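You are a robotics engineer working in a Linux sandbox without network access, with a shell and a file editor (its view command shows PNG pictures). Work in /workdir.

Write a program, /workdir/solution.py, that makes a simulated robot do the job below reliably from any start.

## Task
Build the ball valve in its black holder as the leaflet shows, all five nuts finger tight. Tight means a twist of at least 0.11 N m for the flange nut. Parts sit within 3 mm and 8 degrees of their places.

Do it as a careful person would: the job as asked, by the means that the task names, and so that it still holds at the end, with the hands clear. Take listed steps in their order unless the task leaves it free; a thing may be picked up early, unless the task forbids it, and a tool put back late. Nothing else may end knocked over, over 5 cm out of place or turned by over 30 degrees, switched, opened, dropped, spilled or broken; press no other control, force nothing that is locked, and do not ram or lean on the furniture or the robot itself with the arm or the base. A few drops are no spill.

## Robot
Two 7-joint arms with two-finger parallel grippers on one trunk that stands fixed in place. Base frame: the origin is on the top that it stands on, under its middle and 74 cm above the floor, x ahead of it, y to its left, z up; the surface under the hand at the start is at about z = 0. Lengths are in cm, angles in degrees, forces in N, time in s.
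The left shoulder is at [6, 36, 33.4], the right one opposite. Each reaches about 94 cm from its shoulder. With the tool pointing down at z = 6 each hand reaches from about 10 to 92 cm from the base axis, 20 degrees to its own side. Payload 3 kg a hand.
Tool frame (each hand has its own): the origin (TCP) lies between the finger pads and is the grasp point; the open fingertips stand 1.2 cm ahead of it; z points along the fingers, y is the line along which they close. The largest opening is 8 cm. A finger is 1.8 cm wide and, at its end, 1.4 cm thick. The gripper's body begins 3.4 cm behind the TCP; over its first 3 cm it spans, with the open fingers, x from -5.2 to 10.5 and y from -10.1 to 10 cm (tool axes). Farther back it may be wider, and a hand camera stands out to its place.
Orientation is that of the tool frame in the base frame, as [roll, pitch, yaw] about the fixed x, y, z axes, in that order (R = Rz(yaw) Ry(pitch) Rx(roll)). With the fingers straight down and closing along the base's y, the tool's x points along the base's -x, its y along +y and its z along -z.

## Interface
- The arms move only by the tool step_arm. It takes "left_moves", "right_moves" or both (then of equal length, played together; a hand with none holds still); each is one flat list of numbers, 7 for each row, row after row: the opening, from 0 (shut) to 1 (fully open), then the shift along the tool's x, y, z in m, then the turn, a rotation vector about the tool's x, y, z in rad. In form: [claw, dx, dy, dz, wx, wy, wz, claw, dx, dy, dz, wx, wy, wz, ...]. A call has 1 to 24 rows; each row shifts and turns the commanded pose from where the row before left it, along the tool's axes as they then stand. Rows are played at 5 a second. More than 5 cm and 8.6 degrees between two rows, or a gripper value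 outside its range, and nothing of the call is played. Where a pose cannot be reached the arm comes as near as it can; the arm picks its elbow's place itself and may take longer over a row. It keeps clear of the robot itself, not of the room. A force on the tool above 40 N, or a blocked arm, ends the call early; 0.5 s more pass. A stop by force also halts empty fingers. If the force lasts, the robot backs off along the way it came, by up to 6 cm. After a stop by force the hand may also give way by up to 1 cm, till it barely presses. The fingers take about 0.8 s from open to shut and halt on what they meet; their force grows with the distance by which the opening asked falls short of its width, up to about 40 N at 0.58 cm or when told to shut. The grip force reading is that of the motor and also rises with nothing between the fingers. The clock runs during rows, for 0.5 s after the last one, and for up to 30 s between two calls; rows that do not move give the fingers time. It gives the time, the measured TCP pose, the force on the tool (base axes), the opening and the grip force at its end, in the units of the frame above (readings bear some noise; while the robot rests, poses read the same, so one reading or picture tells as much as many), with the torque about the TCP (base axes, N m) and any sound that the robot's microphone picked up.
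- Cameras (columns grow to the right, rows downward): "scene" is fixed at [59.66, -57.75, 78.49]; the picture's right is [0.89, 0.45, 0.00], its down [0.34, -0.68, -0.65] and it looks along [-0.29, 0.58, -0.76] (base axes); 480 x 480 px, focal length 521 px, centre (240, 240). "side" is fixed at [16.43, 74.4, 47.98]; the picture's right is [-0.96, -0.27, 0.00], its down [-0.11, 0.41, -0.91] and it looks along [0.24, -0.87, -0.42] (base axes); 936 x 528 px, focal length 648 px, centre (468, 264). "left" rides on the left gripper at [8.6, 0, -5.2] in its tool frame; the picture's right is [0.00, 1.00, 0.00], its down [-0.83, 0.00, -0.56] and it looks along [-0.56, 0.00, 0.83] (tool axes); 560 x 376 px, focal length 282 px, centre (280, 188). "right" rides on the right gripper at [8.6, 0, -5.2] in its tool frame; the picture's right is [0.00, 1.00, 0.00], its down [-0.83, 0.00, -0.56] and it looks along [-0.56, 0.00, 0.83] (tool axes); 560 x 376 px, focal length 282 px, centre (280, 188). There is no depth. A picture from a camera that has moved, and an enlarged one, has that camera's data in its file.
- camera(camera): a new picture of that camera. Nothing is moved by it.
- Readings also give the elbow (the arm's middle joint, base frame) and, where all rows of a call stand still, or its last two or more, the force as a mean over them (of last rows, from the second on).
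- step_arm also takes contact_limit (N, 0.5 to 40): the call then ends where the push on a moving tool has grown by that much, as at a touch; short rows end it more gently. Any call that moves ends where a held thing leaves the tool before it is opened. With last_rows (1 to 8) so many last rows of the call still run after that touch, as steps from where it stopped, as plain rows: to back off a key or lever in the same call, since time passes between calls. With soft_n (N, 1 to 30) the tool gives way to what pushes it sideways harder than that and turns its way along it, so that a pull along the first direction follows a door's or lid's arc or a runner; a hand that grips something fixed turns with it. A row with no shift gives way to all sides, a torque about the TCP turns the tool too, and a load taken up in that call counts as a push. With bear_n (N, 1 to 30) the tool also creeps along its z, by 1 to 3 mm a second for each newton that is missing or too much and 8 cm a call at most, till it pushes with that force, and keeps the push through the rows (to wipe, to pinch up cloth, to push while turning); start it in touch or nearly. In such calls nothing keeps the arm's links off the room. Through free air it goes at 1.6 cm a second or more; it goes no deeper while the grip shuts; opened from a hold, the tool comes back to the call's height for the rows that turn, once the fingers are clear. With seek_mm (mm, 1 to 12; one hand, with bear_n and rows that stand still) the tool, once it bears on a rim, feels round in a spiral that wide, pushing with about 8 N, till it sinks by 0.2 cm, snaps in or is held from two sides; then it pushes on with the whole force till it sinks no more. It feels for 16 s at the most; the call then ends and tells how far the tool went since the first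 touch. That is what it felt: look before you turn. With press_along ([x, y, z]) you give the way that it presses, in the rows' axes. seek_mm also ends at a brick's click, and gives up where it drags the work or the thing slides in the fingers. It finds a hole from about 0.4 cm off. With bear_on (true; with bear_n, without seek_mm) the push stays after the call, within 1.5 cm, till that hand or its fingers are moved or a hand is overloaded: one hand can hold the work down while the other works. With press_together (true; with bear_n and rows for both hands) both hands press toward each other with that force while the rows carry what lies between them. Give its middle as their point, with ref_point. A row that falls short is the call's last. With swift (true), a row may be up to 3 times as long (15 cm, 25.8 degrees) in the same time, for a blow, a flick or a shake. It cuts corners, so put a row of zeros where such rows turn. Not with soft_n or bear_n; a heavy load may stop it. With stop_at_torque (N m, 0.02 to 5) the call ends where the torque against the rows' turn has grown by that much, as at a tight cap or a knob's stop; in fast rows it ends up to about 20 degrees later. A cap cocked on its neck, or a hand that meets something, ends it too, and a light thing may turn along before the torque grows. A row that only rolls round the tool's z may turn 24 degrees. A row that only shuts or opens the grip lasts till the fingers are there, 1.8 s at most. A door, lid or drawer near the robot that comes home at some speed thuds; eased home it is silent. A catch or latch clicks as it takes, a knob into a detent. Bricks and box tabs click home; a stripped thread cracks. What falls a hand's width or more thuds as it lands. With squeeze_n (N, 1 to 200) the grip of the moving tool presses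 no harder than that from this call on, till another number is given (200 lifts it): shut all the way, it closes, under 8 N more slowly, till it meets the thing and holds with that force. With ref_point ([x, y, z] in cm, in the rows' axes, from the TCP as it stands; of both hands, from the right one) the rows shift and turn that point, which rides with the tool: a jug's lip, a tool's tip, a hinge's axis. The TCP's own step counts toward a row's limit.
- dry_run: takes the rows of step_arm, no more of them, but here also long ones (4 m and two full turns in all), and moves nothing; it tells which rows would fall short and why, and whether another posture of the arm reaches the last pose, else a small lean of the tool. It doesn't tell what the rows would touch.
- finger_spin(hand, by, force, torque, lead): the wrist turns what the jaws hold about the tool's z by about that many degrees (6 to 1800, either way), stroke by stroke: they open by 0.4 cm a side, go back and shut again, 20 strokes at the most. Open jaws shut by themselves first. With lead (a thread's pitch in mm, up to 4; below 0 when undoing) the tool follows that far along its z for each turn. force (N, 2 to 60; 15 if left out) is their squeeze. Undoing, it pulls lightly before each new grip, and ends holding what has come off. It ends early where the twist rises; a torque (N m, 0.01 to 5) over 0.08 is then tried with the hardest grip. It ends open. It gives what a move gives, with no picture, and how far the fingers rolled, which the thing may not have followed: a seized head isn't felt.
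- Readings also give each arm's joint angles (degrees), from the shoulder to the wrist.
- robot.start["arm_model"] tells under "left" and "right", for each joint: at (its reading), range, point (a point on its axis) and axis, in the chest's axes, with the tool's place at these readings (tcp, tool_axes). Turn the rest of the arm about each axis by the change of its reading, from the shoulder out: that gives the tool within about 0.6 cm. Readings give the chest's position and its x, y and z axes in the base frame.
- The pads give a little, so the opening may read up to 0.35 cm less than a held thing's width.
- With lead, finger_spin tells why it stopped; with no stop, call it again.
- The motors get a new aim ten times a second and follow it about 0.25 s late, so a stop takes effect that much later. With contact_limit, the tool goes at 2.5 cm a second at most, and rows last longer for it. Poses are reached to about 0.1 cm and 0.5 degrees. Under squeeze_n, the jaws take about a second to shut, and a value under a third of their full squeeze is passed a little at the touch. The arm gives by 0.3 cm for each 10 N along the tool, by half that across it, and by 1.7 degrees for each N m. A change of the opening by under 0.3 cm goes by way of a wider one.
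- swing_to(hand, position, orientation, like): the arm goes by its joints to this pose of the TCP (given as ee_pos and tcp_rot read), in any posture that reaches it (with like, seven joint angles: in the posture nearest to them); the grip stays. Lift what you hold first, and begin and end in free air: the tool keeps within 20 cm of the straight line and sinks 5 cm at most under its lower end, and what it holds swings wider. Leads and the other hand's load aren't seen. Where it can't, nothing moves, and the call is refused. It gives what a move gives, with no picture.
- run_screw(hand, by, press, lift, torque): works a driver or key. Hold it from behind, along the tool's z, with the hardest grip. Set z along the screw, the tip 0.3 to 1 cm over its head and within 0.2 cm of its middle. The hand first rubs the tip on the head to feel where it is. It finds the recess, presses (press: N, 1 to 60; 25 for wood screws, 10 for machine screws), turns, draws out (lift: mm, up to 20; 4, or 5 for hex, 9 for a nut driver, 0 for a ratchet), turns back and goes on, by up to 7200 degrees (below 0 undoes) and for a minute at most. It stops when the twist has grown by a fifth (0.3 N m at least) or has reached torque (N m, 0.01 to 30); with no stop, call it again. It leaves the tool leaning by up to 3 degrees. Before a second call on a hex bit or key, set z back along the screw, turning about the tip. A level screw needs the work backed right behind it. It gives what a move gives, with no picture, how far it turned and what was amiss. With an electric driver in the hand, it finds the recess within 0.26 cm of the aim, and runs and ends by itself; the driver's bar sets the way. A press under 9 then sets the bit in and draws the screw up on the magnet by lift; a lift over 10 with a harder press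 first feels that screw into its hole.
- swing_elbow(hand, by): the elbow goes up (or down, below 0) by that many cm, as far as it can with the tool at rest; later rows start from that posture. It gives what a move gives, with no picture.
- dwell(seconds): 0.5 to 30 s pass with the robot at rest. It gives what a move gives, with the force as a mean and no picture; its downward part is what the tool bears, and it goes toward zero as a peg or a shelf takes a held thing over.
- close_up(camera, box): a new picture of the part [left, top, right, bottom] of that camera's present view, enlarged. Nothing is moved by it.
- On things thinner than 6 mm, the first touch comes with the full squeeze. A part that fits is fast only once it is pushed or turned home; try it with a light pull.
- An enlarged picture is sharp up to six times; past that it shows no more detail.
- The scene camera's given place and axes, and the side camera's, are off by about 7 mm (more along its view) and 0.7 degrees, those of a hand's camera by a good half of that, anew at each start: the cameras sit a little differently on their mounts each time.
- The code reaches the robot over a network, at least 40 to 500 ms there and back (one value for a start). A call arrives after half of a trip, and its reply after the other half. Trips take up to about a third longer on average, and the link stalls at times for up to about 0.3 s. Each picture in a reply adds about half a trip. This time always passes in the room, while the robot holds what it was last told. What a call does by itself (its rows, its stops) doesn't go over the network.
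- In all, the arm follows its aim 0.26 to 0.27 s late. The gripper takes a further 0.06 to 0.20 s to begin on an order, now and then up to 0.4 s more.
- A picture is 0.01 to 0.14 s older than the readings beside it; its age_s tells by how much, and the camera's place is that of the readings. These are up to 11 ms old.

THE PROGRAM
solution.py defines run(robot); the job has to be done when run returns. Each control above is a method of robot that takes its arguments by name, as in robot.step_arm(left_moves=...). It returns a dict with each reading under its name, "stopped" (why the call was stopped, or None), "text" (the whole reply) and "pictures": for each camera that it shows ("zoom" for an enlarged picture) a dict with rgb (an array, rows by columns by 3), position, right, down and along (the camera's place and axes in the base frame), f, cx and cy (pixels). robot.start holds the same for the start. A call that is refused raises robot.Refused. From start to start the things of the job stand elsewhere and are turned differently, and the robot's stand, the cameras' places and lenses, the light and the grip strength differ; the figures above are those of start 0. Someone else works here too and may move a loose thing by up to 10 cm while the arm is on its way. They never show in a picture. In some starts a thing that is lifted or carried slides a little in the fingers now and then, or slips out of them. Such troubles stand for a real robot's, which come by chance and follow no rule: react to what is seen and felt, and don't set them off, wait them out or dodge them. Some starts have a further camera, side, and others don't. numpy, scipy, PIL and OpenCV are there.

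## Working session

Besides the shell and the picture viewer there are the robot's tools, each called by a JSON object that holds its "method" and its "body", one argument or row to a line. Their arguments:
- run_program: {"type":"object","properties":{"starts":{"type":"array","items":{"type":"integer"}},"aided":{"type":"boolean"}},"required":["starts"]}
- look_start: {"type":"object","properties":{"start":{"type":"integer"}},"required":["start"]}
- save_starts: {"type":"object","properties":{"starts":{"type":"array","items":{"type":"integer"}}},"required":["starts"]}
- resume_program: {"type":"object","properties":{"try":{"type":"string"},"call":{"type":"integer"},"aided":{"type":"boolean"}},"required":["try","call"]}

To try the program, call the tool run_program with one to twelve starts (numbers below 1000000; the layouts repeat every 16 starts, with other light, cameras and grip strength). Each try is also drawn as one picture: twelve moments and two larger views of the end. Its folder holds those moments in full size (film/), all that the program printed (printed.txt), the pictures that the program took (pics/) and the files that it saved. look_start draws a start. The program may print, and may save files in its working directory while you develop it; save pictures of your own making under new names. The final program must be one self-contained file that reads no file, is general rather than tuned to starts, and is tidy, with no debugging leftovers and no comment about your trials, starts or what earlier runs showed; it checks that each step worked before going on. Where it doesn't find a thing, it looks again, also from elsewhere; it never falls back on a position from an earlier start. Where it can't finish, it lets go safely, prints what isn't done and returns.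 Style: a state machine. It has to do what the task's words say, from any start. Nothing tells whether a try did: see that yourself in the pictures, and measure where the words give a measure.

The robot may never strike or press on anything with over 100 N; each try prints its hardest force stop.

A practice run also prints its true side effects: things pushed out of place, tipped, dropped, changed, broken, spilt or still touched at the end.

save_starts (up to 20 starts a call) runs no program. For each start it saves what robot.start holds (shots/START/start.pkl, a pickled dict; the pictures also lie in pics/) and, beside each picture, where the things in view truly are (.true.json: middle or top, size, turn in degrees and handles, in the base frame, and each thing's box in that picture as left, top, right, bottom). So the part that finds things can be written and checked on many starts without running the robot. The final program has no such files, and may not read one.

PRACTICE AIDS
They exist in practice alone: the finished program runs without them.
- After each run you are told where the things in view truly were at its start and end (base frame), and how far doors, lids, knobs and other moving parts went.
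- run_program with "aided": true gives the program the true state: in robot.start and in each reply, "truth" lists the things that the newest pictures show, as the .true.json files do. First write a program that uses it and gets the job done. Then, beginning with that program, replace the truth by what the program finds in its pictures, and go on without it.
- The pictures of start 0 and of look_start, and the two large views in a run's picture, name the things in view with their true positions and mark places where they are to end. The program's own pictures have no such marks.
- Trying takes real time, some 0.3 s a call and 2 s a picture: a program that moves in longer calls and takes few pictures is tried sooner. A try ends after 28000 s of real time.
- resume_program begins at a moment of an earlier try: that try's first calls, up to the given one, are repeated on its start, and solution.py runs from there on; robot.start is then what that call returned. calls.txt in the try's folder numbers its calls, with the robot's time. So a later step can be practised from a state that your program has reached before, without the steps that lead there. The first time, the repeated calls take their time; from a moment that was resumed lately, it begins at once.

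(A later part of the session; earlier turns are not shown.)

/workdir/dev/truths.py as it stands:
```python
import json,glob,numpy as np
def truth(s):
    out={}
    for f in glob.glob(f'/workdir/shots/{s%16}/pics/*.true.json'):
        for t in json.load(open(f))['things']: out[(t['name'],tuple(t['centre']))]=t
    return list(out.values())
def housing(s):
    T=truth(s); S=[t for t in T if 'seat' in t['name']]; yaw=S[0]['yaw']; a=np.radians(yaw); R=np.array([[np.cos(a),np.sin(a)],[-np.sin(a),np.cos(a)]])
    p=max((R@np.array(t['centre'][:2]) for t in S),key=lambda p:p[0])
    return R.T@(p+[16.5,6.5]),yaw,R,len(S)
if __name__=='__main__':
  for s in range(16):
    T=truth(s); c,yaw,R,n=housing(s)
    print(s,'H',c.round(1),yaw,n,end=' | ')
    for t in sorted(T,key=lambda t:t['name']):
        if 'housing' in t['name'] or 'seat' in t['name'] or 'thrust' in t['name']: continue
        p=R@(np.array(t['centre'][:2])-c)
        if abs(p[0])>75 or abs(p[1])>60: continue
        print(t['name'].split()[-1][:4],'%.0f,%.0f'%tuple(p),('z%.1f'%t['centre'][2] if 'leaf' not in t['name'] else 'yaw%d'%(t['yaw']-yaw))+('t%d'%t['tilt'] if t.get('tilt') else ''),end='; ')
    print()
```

```bash
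cd /workdir && cat src/l_job.py
```

```text
# ---------------------------------------------------------------- the job


@dataclass(eq=False)
class Step:
    """One part of the leaflet.  The heights are counted from its place, which is in the holder's frame."""
    kind: Kind
    place: np.ndarray
    entry: float  # where it first meets what guides it
    release: float  # from where it finds home by itself
    on_stem: bool = False


def lever_place(yaw=0.0, sag=0.0):
    """The lever on the stem.  Till its nut is tight, its end hangs down by some degrees."""
    return turn(Z, yaw) @ shift(z=11.05 + 0.02 * sag) @ turn(Y, sag) @ shift(x=-HUB)


STUD_NUTS = [Step(NUT, shift(*stud, 7.98), 1.35, 0.95) for stud in STUDS]
STEPS = [
    Step(SEAT, shift(-1.9, 0, 4), 4.15, 1.9),
    Step(SEAT, shift(1.9, 0, 4), 4.15, 1.9),
    Step(BALL, shift(z=4), 5.0, 0.3),
    Step(THRUST_WASHER, shift(z=6.0), 7.35, 4.3, True),
    Step(GASKET, shift(z=6.4), 2.45, 1.5),
    Step(BONNET, shift(z=7.3), 6.65, 1.5, True),
    *STUD_NUTS,
    Step(PACKING_RING, shift(z=8.87), 4.7, 1.5, True),
    Step(BUSH, shift(z=9.9), 3.95, 0.6, True),
    Step(LEVER, lever_place(), 2.65, 0.35, True),
    Step(STEEL_WASHER, shift(z=11.7), 1.6, 1.1, True),
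    Step(NUT, shift(z=12.4), 1.4, 1.0, True),
]
STEM_TOP = 13.15
SAGS = (0, 3.5, 7)
LEVER_YAW = 2.5  # the last nut drags the stem clockwise through the play in the lever's hole; this evens that out
SETBACKS = 12  # how often one step may go wrong


class Job:
    """The state machine.  Each state does one thing, checks it and returns the next state."""

    def __init__(self, robot):
        self.todo = list(STEPS)
        self.bench = Bench(robot, [step.kind for step in STEPS])
        self.setbacks = 0
        self.spot = None  # where the present part lies
        self.passed = []  # spots whose parts could not be taken
        self.tried = []  # ways of taking it that failed
        self.arm = self.grip = None
        self.held = None  # the part's pose in the tool's frame
        self.placing = self.twin = None  # how the hand will put it in
        self.placed = None  # where it was seen after that
        self.doubtful = []  # the stud nuts that may have eased since they were tightened
        self.rounds = 0  # how many of them have been tried again
        self.squared = False  # whether the stem is known to stand along the pipe

    @property
    def step(self):
        return self.todo[0]

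    @property
    def kind(self):
        return self.step.kind

    def run(self):
        state = self.orient
        while state:
            state = self.advance(state)

    def advance(self, state):
        try:
            state = state()
        except Exception as trouble:
            print(f"{self.kind.name if self.todo else 'at the end'}: {trouble}")
            self.setbacks += 1
            state = self.recover
        return self.give_up if state and self.setbacks > SETBACKS else state

    def next_state(self):
        if not self.bench.calibrated:
            return self.orient
        if self.held is not None:
            return self.put_down
        if self.placed is not None:
            return self.inspect
        if self.doubtful:
            return self.go_round
        if not self.todo:
            return self.finish
        return self.square_up if self.kind is LEVER and not self.squared else self.find

    # ------------------------------------------------------------ states

    def orient(self):
        self.bench.find_fixtures()
        return self.survey

    def survey(self):
        """Note where the parts lie.  The ball is tall, so its place has to be known exactly from the start."""
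        self.bench.note_racks()
        self.bench.survey()
        self.bench.find(BALL)
        return self.find

    def find(self):
        others = [spot for spot in self.bench.spots if spot.kind is self.kind and spot not in self.passed]
        self.spot = self.bench.find(self.kind, self.passed if others else [])
        return self.pick

    def pick(self):
        """Take the part in a grip that lets it be put in or, failing that, be laid somewhere better."""
        bench, kind = self.bench, self.kind
        for options, onward in self.ways_to_pick():
            options.sort(key=lambda option: sum(map(option.like, self.tried)))
            if reach := self.approach(options, self.goal(0)[:3, 3]):
                break
        else:
            self.passed.append(self.spot)
            raise Trouble("it cannot be reached")
        view = bench.close_view(self.arm, apply(reach.part, reach.grip.centre), min(2 * kind.reach + 2, 10))
        part = fit(kind.shape, reach.part, self.spot.views + [view], (0.1, 0.1, 0.05, 2, 2, 3), (0.2, 0.12, 0.07, 0.05))
        if merit(kind, part, [view]) < 0.6:
            raise Trouble("it has moved")
        self.tried.append(reach)
        self.close_on(reach, part)
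        bench.spots.remove(self.spot)
        self.haul(shift(z=2) @ self.arm.aim, step=0.5)
        self.haul(shift(z=HOVER - 2) @ self.arm.aim)
        self.measure_held()
        self.tried = []
        return onward

    def carry(self):
        """Bring the part to just above its place."""
        terrain = self.bench.terrain()
        options = place_options(self.grip, self.held, self.goals(), terrain)
        for option in diverse(reachable(self.arm, options, self.step.entry + 3), 4):
            self.placing, self.twin = option, inverse(self.goal(0)) @ option.part
            if self.bring(self.tool(self.step.entry + 1.3), self.tool(option.lift), option.joints, terrain):
                break
        else:
            raise Trouble("its place cannot be reached")
        if self.measure_held():
            self.setbacks += 1
            return self.carry
        return self.insert

    def insert(self):
        """Lower the part onto or into its place, and let go."""
        arm, step = self.arm, self.step
        nudges = [(0, 0), (0, 0)] + [radius * n for radius in (0.08, 0.16) for n in hexagon(1).normals]
        for attempt, nudge in enumerate(nudges):
            if step.on_stem:
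                self.measure_stem([self.bench.close_view(arm, apply(self.bench.holder, [0, 0, 11.5]), 5)])
            heights = [step.entry + 0.65, step.entry + 0.35, *np.linspace(step.entry + 0.1, self.placing.lift + 0.03, 5)]
            way = [shift(*nudge) @ self.tool(height) for height in heights]
            if not arm.move(way[0], step=0.25, contact_limit=4) and not arm.home_in(way[1], step=0.15, contact_limit=4):
                arm.home_in(*way[2:], step=0.15, contact_limit=4)
            self.check_grip()
            if attempt in ((0, 1, 2) if step.kind is NUT else (1,)) and not self.grip.thin and not self.is_in():
                arm.feel_in()
                self.check_grip()
            if self.is_in():
                self.placed = arm.pose @ self.held
                self.let_go(self.placing.opening)
                return self.check
            self.haul(at_height(arm.aim, self.tool(step.entry + 1.3)[2, 3]), step=0.5)
            if self.measure_held():
                self.setbacks += 1
                return self.carry
        self.squared = False
        raise Trouble("it does not go in")

    def check(self):
        """Draw back and see where the part has come to rest."""
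        point, views = apply(self.goal(0), self.kind.focus), []
        for rise in (6, 10):
            self.arm.move(shift(z=rise) @ self.arm.aim)
            views.append(self.bench.close_view(self.arm, point + 2.5 * Z * (point[2] < 10), 10))
        return self.inspect(views)

    def inspect(self, views=()):
        """Look at the part's place, from further sides while there is doubt."""
        bench, kind, views = self.bench, self.kind, list(views)
        point, worth, home = apply(self.goal(0), kind.focus), 0.0, False
        for arm in [self.arm] * 5 + [bench.other(self.arm)] * 2:
            if len(views) > 1:
                self.measure_stem(views)
                self.placed, worth = self.seek_placed(views)
                home = self.height(self.placed) < (self.step.release + 0.15 if kind is NUT else 0.22)
            if len(views) > 4 or len(views) > 2 and home and worth > 0.7 or home and worth > 0.8:
                break
            if view := bench.look(arm, point + 2.5 * Z * (point[2] < 10), 12, views):
                views.append(bench.blocked(view))
        if worth > 0.6 and home:
            return self.tick_off if kind is not NUT else self.steady if self.step.on_stem else self.screw
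        pose, self.placed, self.squared = self.placed, None, False
        if worth <= 0.6:
            bench.survey(point)
            raise Trouble("it is not in its place")
        self.spot = Spot(pose[:3, 3], {kind: (pose, worth)}, views)
        bench.spots.append(self.spot)
        self.setbacks += 1
        return self.pick

    def square_up(self):
        """Turn the ball along the pipe by the square of its stem, so that the lever will fit."""
        bench, yaw = self.bench, self.stem_yaw()
        if reach := self.approach(squaring_options(bench, self.ball)):
            self.arm.sink_to(reach.raised)
            self.arm.set_opening(0)
            gripped = abs(self.arm.opening - reach.grip.width) < 0.12
            if gripped:
                self.swivel(-yaw)
                bench.built[BALL.shape] = [bench.holder @ turn(Z, -yaw) @ inverse(bench.holder) @ self.ball]
            self.arm.set_opening(reach.opening)
            self.arm.move(shift(z=HOVER) @ self.arm.aim)
            if not gripped:
                raise Trouble("the square of the stem was missed")
        self.squared = True
        return self.find

    def steady(self):
        """Keep the lever along the pipe with one hand, so that the stem cannot turn with its nut."""
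        self.fork_lever(self.measure_lever())
        return self.screw

    def screw(self):
        self.placed = self.fasten(self.placed, self.goal(0)).nut
        if self.step is STUD_NUTS[-1]:
            self.doubtful = [0, 1, 2]
        return self.tick_off

    def go_round(self):
        """Tightening one stud nut eases the others, so go round till each bears its twist without giving."""
        nuts, index = self.bench.built[NUT.shape], self.doubtful[0]
        spanner = self.fasten(nuts[index], self.bench.holder @ STUD_NUTS[index].place)
        nuts[index] = spanner.nut
        self.rounds += 1
        self.doubtful.pop(0)
        if spanner.turned > 20 and self.rounds < 8:
            self.doubtful = [(index + k) % 4 for k in (1, 2, 3)]
        return self.next_state()

    def put_down(self):
        """Lay the part on an open stretch of the table, upright if the grip allows."""
        bench, arm = self.bench, self.arm
        terrain = bench.terrain()
        options = place_options(self.grip, self.held, bench.resting_places(self.kind, arm, terrain), terrain)
        for option in diverse(reachable(arm, cheapest(options, 150), 6), 4):
            low = shift(z=0.03) @ option.raised
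            if self.bring(shift(z=1.5) @ low, low, option.joints, terrain):
                self.haul(low, step=0.2, contact_limit=4)
                self.let_go(option.opening)
                bench.spots.append(Spot(option.part[:3, 3], {self.kind: (option.part, 1.5)}))
                self.setbacks += 1
                return self.next_state()
        raise Trouble("there is no place to lay it")

    def tick_off(self):
        self.bench.built.setdefault(self.kind.shape, []).append(self.placed)
        self.bench.wanted.remove(self.kind)
        self.bench.chart()
        self.todo.pop(0)
        self.setbacks, self.passed, self.placed = 0, [], None
        return self.next_state()

    def recover(self):
        self.free_lever()
        return self.next_state()

    def finish(self):
        """Let go of the lever, see that it lies along the pipe and take the hands away."""
        self.free_lever()
        yaw = self.measure_lever()
        if abs(yaw - LEVER_YAW) > 3:
            self.fork_lever(yaw)
            raise Trouble("the lever had to be set straight")
        self.withdraw()
        print("The valve is built.")

    def give_up(self):
        """Lay down what is held, take the hands away and say what is left."""
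        for action in (self.free_lever, self.put_down, self.lower_and_release, self.withdraw):
            if self.held is not None or action in (self.free_lever, self.withdraw):
                    action()
        left = ["the stud nuts' last tightening"] * bool(self.doubtful) + [step.kind.name for step in self.todo]
        print("Not done:", ", ".join(left or ["setting the lever along the pipe"]))

    # ------------------------------------------------------------ places

    @property
    def ball(self):
        return self.bench.built[BALL.shape][0]

    def stem_yaw(self):
        return wrap(yaw_of(self.ball) - yaw_of(self.bench.holder), 180)

    def goal(self, height):
        """The pose that the part should have at this height above its place."""
        holder, step = self.bench.holder, self.step
        pose = shift(z=height) @ holder @ step.place
        if not step.on_stem:
            return pose
        along = min(step.kind.lowest(pose), STEM_TOP) - self.ball[2, 3]
        lean = (apply(self.ball, along * Z) - holder[:3, 3]) * [1, 1, 0]
        return frame(lean * (np.clip((height - 2.5) / 2, 0, 1) if step.kind is BONNET else 1)) @ pose

    def goals(self):
        return Goals(self.goal(0) @ np.array(self.kind.twins), np.zeros(len(self.kind.twins)), self.step.release)

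    def tool(self, height):
        return self.goal(height) @ self.twin @ inverse(self.held)

    def height(self, part):
        return (apply(part, self.kind.focus) - apply(self.goal(0), self.kind.focus))[2]

    def is_in(self):
        return self.height(self.arm.pose @ self.held) < self.step.release + 0.15

    def ways_to_pick(self):
        """Lists of ways to pick the part, each with the state that follows; firm grips come first."""
        bench, kind = self.bench, self.kind
        terrain, poses = bench.terrain(self.spot), self.spot.pose @ np.array(kind.twins)
        exact = [grip for grip in grips_of(kind) if grip.exact]
        for least_bite in (0.6, 0.35):
            yield plan(bench, exact, poses, least_bite, self.goals(), terrain), self.carry
            rests = bench.resting_places(kind, bench.arms_for(self.spot.point)[0], terrain)
            yield plan(bench, grips_of(kind), poses, least_bite, rests, terrain), self.put_down

    # ------------------------------------------------------------ moves

    def approach(self, options, *points):
        """Go to hover over the first of the options that an arm really reaches."""
        for option in options:
            self.bench.use(option.arm, option.tool[:3, 3], *points)
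            self.arm, self.grip = option.arm, option.grip
            if self.arm.get_above(option.raised, option.joints):
                self.arm.claw = min(option.opening, WIDE_OPEN)
                if not self.arm.move(shift(z=HOVER) @ option.raised):
                    return option
        return None

    def close_on(self, reach, part):
        arm = self.arm
        tool = shift(z=reach.lift) @ part @ inverse(reach.part) @ reach.tool
        arm.sink_to(tool)
        if arm.pose[2, 3] > tool[2, 3] + 0.3:
            raise Trouble("the fingers met something")
        arm.set_opening(0)
        if abs(arm.opening - reach.grip.width + 0.1) > 0.3:
            arm.set_opening(reach.opening)
            raise Trouble("the grip missed")
        self.held = reach.grip.centred(inverse(arm.pose) @ part)

    def haul(self, *poses, **options):
        """Move with the part in hand."""
        stopped = self.arm.move(*poses, **options)
        self.check_grip()
        return stopped

    def check_grip(self):
        if self.arm.opening < 0.3:
            point = self.arm.pose[:3, 3]
            self.let_go(WIDE_OPEN)
            self.bench.survey(point)
            raise Trouble("it slipped out")

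    def bring(self, hover, low, joints, terrain):
        """Carry the part to the hovering pose, no higher than it has to go, if the low pose is in reach from there."""
        arm = self.arm
        self.bench.use(arm, hover[:3, 3])
        way = arm.chain.forward(np.linspace(arm.joints, arm.chain.solve(hover[None], joints[None])[0][0], 61))[0]
        way[0], way[-1] = arm.aim, hover
        load = apply(self.held, self.kind.shape.hull)
        gaps = np.minimum(terrain.hand_gaps(way, self.grip.width), terrain.gaps(way, load))[:, 2]
        needed = ndimage.maximum_filter1d(way[:, 2, 3] - gaps + 2, 9)
        needed[0], needed[-1] = max(needed[0], way[0, 2, 3]), max(needed[-1], hover[2, 3])
        heights = np.minimum(np.maximum.accumulate(needed), np.maximum.accumulate(needed[::-1])[::-1])
        path = [at_height(pose, z) for pose, z in zip(way[::4], heights[::4])]
        if heights.max() < 2 * CRUISE and arm.can_move(*path, low):
            return not self.haul(*path, hover)
        arrived = arm.get_above(low, joints)
        self.check_grip()
        return arrived and not self.haul(hover)

    def let_go(self, opening):
        self.arm.set_opening(opening)
        self.held = None

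    def lower_and_release(self):
        gap = self.bench.terrain().gaps(self.arm.aim[None], apply(self.held, self.kind.shape.hull))[0, 0]
        self.arm.move(shift(z=0.2 - gap) @ self.arm.aim, step=0.25, contact_limit=4)
        self.let_go(self.grip.width + 1)

    def withdraw(self):
        for arm in sorted(self.bench.arms, key=lambda arm: arm is not self.bench.active):
            if arm.parked is None:
                arm.park(arm.base + 50 * X)

    def swivel(self, degrees):
        """Turn the hand about the stem."""
        holder = self.bench.holder
        turns = [holder @ turn(Z, part) @ inverse(holder) for part in np.linspace(0, degrees, 2 + int(abs(degrees) / 4))]
        if self.arm.move(*[change @ self.arm.aim for change in turns[1:]], step=0.7, turn_step=4):
            raise Trouble("the stem does not turn")

    def fork_lever(self, yaw):
        """Set the fingers loosely round the lever's end, which must stay free to rise, and turn it along the pipe."""
        bench = self.bench
        reach = self.approach(steadying_options(bench, bench.holder @ lever_place(yaw, SAGS[1])))
        if reach is None:
            raise Trouble("the lever cannot be held")
        self.arm.steadying = True
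        if self.arm.sink_to(reach.tool):
            raise Trouble("the fingers met the lever")
        self.arm.set_opening(reach.grip.width + 0.25)
        self.swivel(LEVER_YAW - yaw)
        bench.built[LEVER.shape] = [bench.holder @ lever_place(LEVER_YAW, SAGS[1])]
        bench.chart()

    def free_lever(self):
        for arm in self.bench.arms:
            if arm.steadying:
                arm.set_opening(arm.claw + 2)
                arm.steadying = False
                self.bench.chart()
                arm.move(shift(z=HOVER) @ arm.aim, step=1.5)

    def fasten(self, nut, home):
        reach = self.approach(spin_options(self.bench, nut, home))
        if reach is None:
            raise Trouble("the fingers cannot get at the nut")
        spanner = Spanner(self.bench, reach, nut)
        spanner.fasten()
        return spanner

    # ------------------------------------------------------------ measuring

    def measure_held(self):
        """See whether the part has slid or tipped between the fingers; follow it and say so if it has."""
        kind, tool = self.kind, self.arm.pose
        before = tool @ self.held
        view = self.bench.close_view(self.arm, apply(before, kind.focus) - 0.4 * Z, min(2 * kind.reach + 3, 12))
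        after = slid(kind, before, apply(before, self.grip.centre), tool[:3, 1], view)
        if after is before or apply(inverse(tool) @ after, kind.shape.hull)[:, 2].min() > FINGERTIP:
            return False
        self.held = inverse(tool) @ after
        return True

    def measure_stem(self, views):
        """Follow the ball, which is free to turn and to lean a little."""
        bench = self.bench
        if BALL.shape in bench.built:
            load = [] if self.held is None else [(self.kind.shape, self.arm.pose @ self.held)]
            upright = bench.holder @ shift(z=4) @ turn(Z, self.stem_yaw())
            spread = (0.03, 0.03, 0.02, 1.5, 1.5, 0 if self.squared else 3 if BONNET.shape in bench.built else 15)
            clear = [view.without(BALL.shape, load) for view in views]
            bench.built[BALL.shape] = [fit(BALL.shape, self.ball, clear, spread, (0.2, 0.12, 0.07, 0.05, 0.04), upright)]

    def measure_lever(self):
        """Look at the lever on the stem and return its turn from the pipe."""
        bench, views = self.bench, []
        middle = apply(bench.holder @ lever_place(), -2 * X)
        for arm in [bench.active] * 2 + [bench.other(bench.active)] * 2:
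            if view := bench.look(arm, middle, 17, views):
                views.append(bench.blocked(view).without(LEVER.shape))
            if len(views) > 1:
                poses = [bench.holder @ lever_place(yaw, sag) for yaw in np.arange(-45, 46, 1.5) for sag in SAGS]
                found = [pose for _, pose in search(LEVER.shape, poses, views, grid(0, 1), LEVER.grain)[:3]]
                lever, worth = best_fit(LEVER, found, views, (0.1, 0.15, 0.15, 1, 2, 1))
                if worth > 0.7:
                    bench.built[LEVER.shape] = [lever]
                    return yaw_of(inverse(bench.holder) @ lever)
        raise Trouble("the lever is not to be seen")

    def seek_placed(self, views):
        """The pose of the part that has been let go, at home unless it is plainly higher, and its merit."""
        kind, goal = self.kind, self.goal(0)
        poses = [goal @ turn(Z, yaw) for yaw in (range(0, 60, 10) if kind is NUT else [0])]
        if kind is LEVER:
            poses = [goal @ inverse(lever_place()) @ lever_place(yaw, sag) for yaw in range(-9, 10, 3) for sag in SAGS]
        offsets = grid(0.1, 0.1, np.arange(0, self.step.entry + 0.5, 0.1))
        low, high = ([pose for _, pose in search(kind.shape, poses, views, each, kind.grain)[:2]]
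                     for each in (grid(0, 1), offsets))
        home = best_fit(kind, low, views, (0.05, 0.05, 0.04, 1, 1, 3))
        elsewhere = best_fit(kind, high, views, (0.05, 0.05, 0.15, 3, 3, 6))
        return elsewhere if elsewhere[1] > home[1] + 0.08 else home


def run(robot):
    Job(robot).run()
```

```bash
cd /workdir && cat dev/e4.py dev/hooks.py dev/mk.sh dev/off.py dev/surv.py dev/lg.sh dev/show.py dev/sub.py; cat /tmp/surv0.txt | head -40
```

```text
# ---- job hooks
import io, os
NAMES={'valve seat':'seat','valve ball':'ball','bonnet gasket':'gasket','valve bonnet':'bonnet','flange nut':'nut','valve lever':'lever'}
def idmap(robot):
    D={'robot':robot}
    for i,K in enumerate(KINDS):
        D['k%d'%i]=K; D['s%d'%i]=K.shape
    for i,S in enumerate(STEPS): D['step%d'%i]=S
    for n in 'HOLDER HOLDER_MARKS RACKS SHOULDERS PEGS TRAYS LEAFLET_STAND'.split(): D[n]=globals()[n]
    return D
def save_ck(job,state,robot):
    R={id(v):k for k,v in idmap(robot).items()}
    class P(pickle.Pickler):
        def persistent_id(s,o):
            if id(o) in R: return R[id(o)]
            if isinstance(o,Terrain): return 'none'
            if isinstance(o,type) and o.__name__ in globals() and globals()[o.__name__] is o: return 'cls:'+o.__name__
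        def reducer_override(s,o):
            if type(o).__name__ in globals() and globals()[type(o).__name__] is type(o) and hasattr(o,'__dict__'):
                d=dict(o.__dict__)
                if isinstance(o,View): d['_gradients']={}; d['_responses']={}
                return object.__new__,(type(o),),d
            return NotImplemented
    rd=job.bench.arms[0].readings; rd.pop('pictures',None)
    with open('ck%04d_%s.pkl'%(DEV['calls'],state),'wb') as f: P(f).dump((job,state,DEV['calls'],DEV['n']))
def load_ck(path,robot):
    D=idmap(robot)
    class U(pickle.Unpickler):
        def persistent_load(s,k): return None if k=='none' else globals()[k[4:]] if k.startswith('cls:') else D[k]
    job,state,DEV['calls'],DEV['n']=U(open(path,'rb')).load()
    job.bench.chart()
    return job,state
def hf(job,T):
    L=inverse(job.bench.holder)@T; return '%s yaw %.1f tilt %.1f'%(L[:3,3].round(2),yaw_of(L),tilt_of(L))
def truths(job,names=None,near=None,r=8):
    out=[]
    for t in DEV.get('now') or []:
        n=NAMES.get(t['name'],t['name']); c=np.array(t['centre'])
        if (names is None or n in names) and np.linalg.norm((c-near)[:2])<r and 'housing' not in n and 'leaflet' not in n:
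            out.append('%s %s y%d t%d'%(n[:6],apply(inverse(job.bench.holder),c).round(1),wrap(t['yaw']-yaw_of(job.bench.holder)),t['tilt']))
    return '; '.join(out)
def wrap_method(cls,name,after):
    f=getattr(cls,name)
    def g(self,*a,**k):
        pre=dict(self.__dict__); r=f(self,*a,**k); after(self,r,pre,*a,**k); return r
    g.__name__=name; setattr(cls,name,g)
JOB=[None]
def _held(j,r,pre):
    d=inverse(pre['held'])@j.held; fo=j.kind.focus
    log('  held v%d'%DEV['n'],'same' if not r else 'MOVED %s rot %s'%((apply(j.held,fo)-apply(pre['held'],fo)).round(2),np.degrees(rotvec(j.held@inverse(pre['held']))).round(1)),apply(j.held,fo).round(2),'open %.2f |'%j.arm.opening,*[apply(inverse(j.arm.pose),t['centre']).round(1) for t in DEV.get('now') or [] if NAMES.get(t['name'],t['name'])==j.kind.name and np.linalg.norm(t['centre']-j.arm.pose[:3,3])<7])
wrap_method(Job,'measure_held',_held)
wrap_method(Job,'measure_stem',lambda j,r,pre,V: BALL.shape in j.bench.built and log('  stem',[v.id for v in V],'top',apply(inverse(j.bench.holder)@j.ball,[0,0,9.15]).round(2),'yaw %.1f'%j.stem_yaw(),'|',truths(j,['ball'],j.ball[:3,3])))
wrap_method(Job,'seek_placed',lambda j,r,pre,V: log('  placed',[v.id for v in V],hf(j,r[0]),'h %.2f merit %.2f'%(j.height(r[0]),r[1]),'|',truths(j,[j.kind.name],r[0][:3,3],5 if j.kind is LEVER else 1.8)))
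wrap_method(Spanner,'measure',lambda p,r,pre: log('  nut v%d'%DEV['n'],hf(JOB[0],p.nut),'h %.2f'%p.height,'|',truths(JOB[0],['nut'],p.nut[:3,3],1.5),truths(JOB[0],['ball','lever'],p.nut[:3,3],6) if p.nut[2,3]>11 else ''))
wrap_method(Spanner,'spin',lambda p,r,pre,*a,**k: log('  spin',a,r))
_tighten=Spanner.tighten
def tighten(p):
    DEV['tq']=[]; r=_tighten(p); log('  tighten %.3f need %.3f turned %.0f'%(r,p.needed,p.turned),' '.join('%.0f/%.0f'%(100*o,1000*t) for o,t in DEV.pop('tq'))); return r
Spanner.tighten=tighten
_play=Arm.play
def play(a,rows,**o):
    r=_play(a,rows,**o)
    if 'tq' in DEV and rows[0][6]: DEV['tq'].append((a.opening,a.torque))
    return r
Arm.play=play
wrap_method(Job,'measure_lever',lambda j,r,pre: log('  lever v%d yaw %.1f'%(DEV['n'],r),hf(j,j.bench.built[LEVER.shape][0]),'|',truths(j,['ball','lever'],j.ball[:3,3],6)))
wrap_method(Job,'approach',lambda j,r,pre,O,*p: log('  approach',len(O),None if r is None else '#%d %s cost %.1f lean %.0f yaw %.0f lift %.2f w %.2f'%([o is r for o in O].index(True),r.arm.name,r.cost,angle_between(r.tool[:3,2],-Z),yaw_of(r.tool@DOWN),r.lift,r.grip.width)))
wrap_method(Job,'close_on',lambda j,r,pre,reach,part: log('  gripped %.2f'%j.arm.opening,'refit',(part[:3,3]-reach.part[:3,3]).round(2),'err',(inverse(shift(z=reach.lift)@part@inverse(reach.part)@reach.tool)@j.arm.pose)[:3,3].round(2),'F',j.arm.readings[j.arm.name+'_contact_force']))
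def _isin(j,r,pre):
    P=j.arm.pose@j.held; h=j.height(P)
    log('  in' if r else '  NOT IN','h %.2f'%h,'off',(apply(P,j.kind.focus)-apply(j.goal(h),j.kind.focus))[:2].round(2),'F',j.arm.readings[j.arm.name+'_contact_force'],'T',j.arm.readings[j.arm.name+'_wrist_torque'])
wrap_method(Job,'is_in',_isin)
wrap_method(Bench,'examine',lambda b,r,pre,spot,kind: log('  examine',kind.name,r,[v.id for v in spot.views],hf(JOB[0],spot.pose),{k.name[:6]:round(g[1],2) for k,g in spot.guesses.items()},'|',truths(JOB[0],None,spot.pose[:3,3],2.6 if kind is LEVER else 1.5)))
wrap_method(Bench,'survey',lambda b,r,pre,*a: log('  survey',a,' '.join('%s%.2f(%.0f,%.0f)'%(s.kind.name[:4],s.merit(s.kind),*apply(inverse(b.holder),s.point)[:2]) for s in b.spots if s.kind)))
import builtins,sys,resource
def print(*a,**k):
    e=sys.exc_info()[1]
    log('  PRINT',*a)
    if e is not None and not isinstance(e,Trouble): log(traceback.format_exc())
    builtins.print(*a,**k)
cv2.setNumThreads(1)
MAXSET=4; MAXREAL=4800
def STOP(job,state): return job.setbacks>=MAXSET or time.time()-DEV['t0']>MAXREAL
def run(robot):
    spy=Spy(robot); state='orient'
    try:
        if 'arm_model' in robot.start and not os.path.exists('/workdir/dev/resume_%s'%robot.start.get('time')): job=Job(spy)
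        else:
            job,state=load_ck(open('/workdir/dev/resume.txt').read().strip(),spy)
            job.bench.arms[0].readings.update({k:v for k,v in robot.start.items() if k!='pictures'})
        JOB[0]=job; state=getattr(job,state)
        while state:
            log(state.__name__.upper(),job.kind.name if job.todo else '','cpu %.0f real %.0f rss %d'%(time.process_time(),time.time()-DEV['t0'],resource.getrusage(0).ru_maxrss/1024))
            if state.__name__ not in ('tick_off','recover'): save_ck(job,state.__name__,spy)
            if STOP and STOP(job,state): break
            state=job.advance(state)
        print('left:',len(job.todo),'sim %.0f cpu %.0f'%(DEV['time'],time.process_time()))
    except Exception: log(traceback.format_exc()); builtins.print('CRASH see log')
# ---- development hooks
import pickle, time, traceback
np.set_printoptions(precision=2,suppress=True,linewidth=200)
LOG=open('log.txt','w')
DEV=dict(calls=0,time=0.,truth={},n=0,t0=time.time())
import builtins
def log(*a): builtins.print('[%d %.0fs]'%(DEV['calls'],DEV['time']),*a,file=LOG,flush=True)
class Spy:
    def __init__(s,robot): s._r=robot; s.start=robot.start; s.Refused=robot.Refused
    def __getattr__(s,name):
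        f=getattr(s._r,name)
        def call(**kw):
            DEV['calls']+=1
            try: r=f(**kw)
            except s.Refused as e:
                DEV['calls']-=1; log('REFUSED',name,kw.get('hand'),np.round(kw.get('position',0),1),str(e)[:200]); raise
            DEV['time']=r.get('time',DEV['time']); DEV['last']=r
            for t in r.get('truth') or []: DEV['truth'][(t['name'],tuple(t['centre']))]=t
            if r.get('truth'): DEV['now']=r['truth']
            if name not in('camera','close_up'):
                ex=[l for l in r['text'].split('\n') if l and not l.startswith(('time','left_','right_','chest','stops so')) and 'allow a turn' not in l and 'every row is in reach' not in l]
                if ex: log('   !',name,['touch' if 'changed by as much' in e else e[:260] for e in ex])
            return r
        return call
_picture=Arm.picture
def picture(self,point=None,size=None):
    v=_picture(self,point,size); DEV['n']+=1; v.id=DEV['n']; v.hand=self.name
    pickle.dump(dict(rgb=v.rgb,f=v.f,centre=v.centre,reported=v.reported,pose=v.pose,tool=self.pose,opening=self.opening,hand=self.name,truth=DEV['last'].get('truth'),point=point,size=size,call=DEV['calls'],tag=DEV.get('tag')),open('v%03d.pkl'%v.id,'wb'))
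    return v
Arm.picture=picture
cd /workdir; cat src/*.py dev/hooks.py $1 > solution.py
python3 dev/smoke.py | tail -${N:-4}
# offline access to checkpoints: exec this, then job,state=ck(run,name)
exec(open('/workdir/dev/vis.py').read())
import io,os,traceback
DEV=dict(calls=0,n=0)
def log(*a): print(*a)
_s=open('/workdir/dev/e4.py').read(); exec(_s[:_s.index('def truths(')])
class _R:
    class Refused(Exception): pass
def ck(run,name):
    f=sorted(glob.glob(f'/workdir/runs/{run}/ck{name}*.pkl'))[0]
    return load_ck(f,_R())
def lw(run,i,job=None):
    v=lv(run,i); v.masked[:]=0; v.blockers.append((Shape(finger_blocks(v.raw['opening']),5.0),v.raw['tool']))
    return job.bench.blocked(v) if job else v
exec(open('/workdir/dev/off.py').read())
from truths import truth
cv2.setNumThreads(1)
def sweep_views(run):
    f=glob.glob(f'/workdir/runs/{run}/ck*_survey.pkl')[0]; j,_=load_ck(f,_R()); n=DEV['n']; b=j.bench; V=[]
    while os.path.exists(f'/workdir/runs/{run}/v{n+1:03d}.pkl'):
        n+=1; v=lw(run,n)
        if v.raw['size']!=29: break
        b.masked(v).mask(HOLDER.solids,b.holder); V.append(v)
    return j,V
def score(j,s,t):
    b=j.bench; out=[]; T=[x for x in truth(s) if NAME.get(x['name'],x['name']) in [k.name for k in KINDS]]
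    for x in T:
        K=[k for k in KINDS if k.name==NAME.get(x['name'],x['name'])][0]; c=np.array(x['centre'])
        d=lambda sp: np.linalg.norm((apply(sp.guesses[K][0],{BALL:(0,0,3.4),LEVER:(-2.4,0,0)}.get(K,(0,0,0)))-c)[:2]) if K in sp.guesses else 99
        R=sorted([sp for sp in b.spots if K in sp.guesses],key=lambda sp:-sp.promise(K)); k=[i for i,sp in enumerate(R) if d(sp)<1.6]
        n=sum(NAME.get(y['name'],y['name'])==K.name for y in T)
        if not k or k[0]>=n or R[k[0]].promise(K)<.6: out.append('%s t%d %s'%(K.name[:5],x['tilt'],'#%d %.2f/%.2f'%(k[0],R[k[0]].merit(K),R[k[0]].promise(K)) if k else 'MISS'))
    print(s,'%.0fs'%t,len(b.spots),'spots',sum(sp.kind is not None for sp in b.spots),'|',' | '.join(out),flush=True)
def one(s):
    j,V=sweep_views(f'019_start{s}'); b=j.bench; b.sweep=lambda a:V; t=time.process_time(); b.note_racks(); b.survey(); score(j,s,time.process_time()-t); return j,V
if __name__=='__main__':
    if sys.argv[1]=='p':
        import cProfile,pstats; cProfile.run('one(int(sys.argv[2]))','/tmp/prof'); pstats.Stats('/tmp/prof').sort_stats('cumtime').print_stats(28)
    else:
        for s in sys.argv[1:]: one(int(s))
#!/bin/sh
# condensed log: lg.sh RUN [from] [to]
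grep -v "step_arm \['touch'\]" /workdir/runs/$1/log.txt | sed -n "${2:-1},${3:-\$}p" | sed 's/stopped in row \([0-9]*\) ([a-z]* hand):/row\1/; s/array(//g; s/  */ /g; s/\[ /[/g; s/ \]/]/g' | cut -c1-${W:-210}
exec(open('/workdir/dev/vis.py').read())
# show.py RUN cols scale ids...
run=sys.argv[1]; cols=int(sys.argv[2]); k=float(sys.argv[3]); ims=[]
for i in sys.argv[4:]:
    v=lv(run,int(i)); im=cv2.resize(v.rgb[::-1,::-1],None,fx=k,fy=k,interpolation=cv2.INTER_AREA); cv2.putText(im,i,(4,14),0,.5,(255,255,0),1); ims.append(im)
tile('v/a.png',ims,cols)
def sub(f,a,b,n=1):
    f=f if f.startswith('/') else '/workdir/'+f
    s=open(f).read(); assert s.count(a)>=1,(f,a); assert n!=1 or s.count(a)==1,('ambiguous',f,a); open(f,'w').write(s.replace(a,b))
1 101s 34 spots 18 | nut t101 #6 0.78/0.78
2 110s 41 spots 16 | nut t0 #6 0.76/0.76
3 87s 34 spots 15 | 
5 59s 31 spots 17 | ball t0 #0 0.69/0.55 | steel t0 #2 0.67/0.67 | nut t101 #9 0.68/0.68 | nut t101 #6 0.71/0.71
6 67s 33 spots 16 | 
7 81s 36 spots 19 | 
8 79s 35 spots 18 | 
10 99s 39 spots 15 | 
12 86s 35 spots 16 | ball t0 #0 0.55/0.54
13 100s 38 spots 15 | 
```

```bash
cd /workdir && for s in 1 8 11 12; do echo == $s; grep -E "^\[[0-9]+ [0-9]+s\] [A-Z_]+ " runs/019_start$s/log.txt | grep -E "SURVEY|FIND|SCREW|TICK" | cut -c1-90 | awk '{printf "%s; ", $0} END {print ""}' | sed 's/rss [0-9]*//g'; done; nproc; free -m
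```

```text
== 1
[59 96s] SURVEY seat cpu 3 real 83 ; [94 178s] FIND seat cpu 164 real 1336 ; [132 284s] TICK_OFF seat cpu 170 real 1419 ; [132 284s] FIND seat cpu 170 real 1419 ; [171 358s] TICK_OFF seat cpu 175 real 1483 ; [171 358s] FIND ball cpu 176 real 1483 ; [212 454s] TICK_OFF ball cpu 188 real 1553 ; [212 454s] FIND thrust washer cpu 188 real 1553 ; [242 510s] TICK_OFF thrust washer cpu 197 real 1602 ; [242 510s] FIND gasket cpu 197 real 1602 ; [276 584s] TICK_OFF gasket cpu 207 real 1665 ; [276 584s] FIND bonnet cpu 207 real 1665 ; [313 679s] FIND bonnet cpu 222 real 1771 ; [356 795s] TICK_OFF bonnet cpu 237 real 1921 ; [356 795s] FIND nut cpu 238 real 1922 ; [430 964s] FIND nut cpu 256 real 2088 ; [459 1034s] SCREW nut cpu 268 real 2167 ; [1000 1752s] SCREW nut cpu 277 real 3385 ; [1664 2525s] SCREW nut cpu 286 real 4583 ; [2360 3336s] TICK_OFF nut cpu 294 real 5806 ; 
== 8
[51 79s] SURVEY seat cpu 4 real 77 ; [94 149s] FIND seat cpu 151 real 1286 ; [125 242s] TICK_OFF seat cpu 157 real 1373 ; [125 242s] FIND seat cpu 157 real 1373 ; [161 304s] TICK_OFF seat cpu 163 real 1440 ; [161 304s] FIND ball cpu 163 real 1440 ; [194 379s] TICK_OFF ball cpu 176 real 1502 ; [194 379s] FIND thrust washer cpu 176 real 1502 ; [225 437s] TICK_OFF thrust washer cpu 184 real 1550 ; [225 437s] FIND gasket cpu 184 real 1551 ; [298 597s] FIND gasket cpu 222 real 1710 ; [356 741s] FIND gasket cpu 373 real 2012 ; [415 891s] FIND gasket cpu 498 real 2266 ; 
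== 11
[49 72s] SURVEY seat cpu 4 real 71 ; [160 344s] FIND seat cpu 374 real 1632 ; [192 437s] TICK_OFF seat cpu 380 real 1717 ; [192 437s] FIND seat cpu 380 real 1717 ; [221 493s] TICK_OFF seat cpu 387 real 1788 ; [221 493s] FIND ball cpu 387 real 1788 ; [299 738s] FIND ball cpu 624 real 2236 ; [381 1032s] FIND ball cpu 860 real 2674 ; [459 1259s] FIND ball cpu 1044 real 2966 ; 
== 12
[48 75s] SURVEY seat cpu 4 real 71 ; [85 159s] FIND seat cpu 170 real 1328 ; [132 282s] FIND seat cpu 189 real 1437 ; [288 624s] FIND seat cpu 222 real 1860 ; 
2
               total        used        free      shared  buff/cache   available
Mem:            3984         676        3082          13         453        3308
Swap:              0           0           0
```

```bash
cd /workdir && export OMP_NUM_THREADS=1 && python3 dev/surv.py p 3 2>&1 | cut -c1-150 | head -50
```

```text
3 91s 34 spots 15 | 
Tue Dec 22 15:58:48 2026    /tmp/prof

         36303508 function calls (36293482 primitive calls) in 91.564 seconds

   Ordered by: cumulative time
   List reduced from 434 to 28 due to restriction <28>

   ncalls  tottime  percall  cumtime  percall filename:lineno(function)
        1    0.000    0.000   91.564   91.564 {built-in method builtins.exec}
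        1    0.004    0.004   91.564   91.564 <string>:1(<module>)
        1    0.000    0.000   91.560   91.560 /workdir/dev/surv.py:20(one)
        1    0.001    0.001   91.164   91.164 /workdir/dev/_all.py:1442(survey)
        1    0.001    0.001   91.079   91.079 /workdir/dev/_all.py:879(find_spots)
       60    0.007    0.000   88.861    1.481 /workdir/dev/_all.py:875(guess)
      160    0.035    0.000   88.853    0.555 /workdir/dev/_all.py:720(locate)
      160    0.263    0.002   59.323    0.371 /workdir/dev/_all.py:615(search)
    20721    0.218    0.000   58.692    0.003 /workdir/dev/_all.py:619(<genexpr>)
    13528   10.548    0.001   58.474    0.004 /workdir/dev/_all.py:555(sweep)
    21704    0.632    0.000   58.004    0.003 /workdir/dev/_all.py:578(model_edges)
    49012    0.446    0.000   38.248    0.001 /workdir/dev/_all.py:256(hides)
   215168   12.987    0.000   37.065    0.000 /workdir/dev/_all.py:184(hides)
    21704    1.019    0.000   32.466    0.001 /workdir/dev/_all.py:262(edges)
      160    0.005    0.000   29.071    0.182 /workdir/dev/_all.py:741(best_fit)
    27308    0.977    0.000   28.001    0.001 /workdir/dev/_all.py:506(shows)
      733    0.213    0.000   20.895    0.029 /workdir/dev/_all.py:625(fit)
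    21704    0.082    0.000   16.396    0.001 /workdir/dev/_all.py:259(contours)
    51320    3.796    0.000   16.314    0.000 /workdir/dev/_all.py:225(uprights)
  1244556    3.910    0.000   11.967    0.000 /workdir/dev/_all.py:21(unit)
     4872    0.200    0.000   10.916    0.002 /workdir/dev/_all.py:293(contours)
  3180671   10.781    0.000   10.781    0.000 {method 'reduce' of 'numpy.ufunc' objects}
83406/73400    0.044    0.000    8.209    0.000 {built-in method builtins.max}
      893    0.002    0.000    8.168    0.009 /workdir/dev/_all.py:744(<genexpr>)
      733    0.006    0.000    8.167    0.011 /workdir/dev/_all.py:747(merit)
    40584    5.339    0.000    7.227    0.000 /workdir/dev/_all.py:565(<genexpr>)
   285624    3.139    0.000    6.608    0.000 /workdir/dev/_all.py:107(depth)
```

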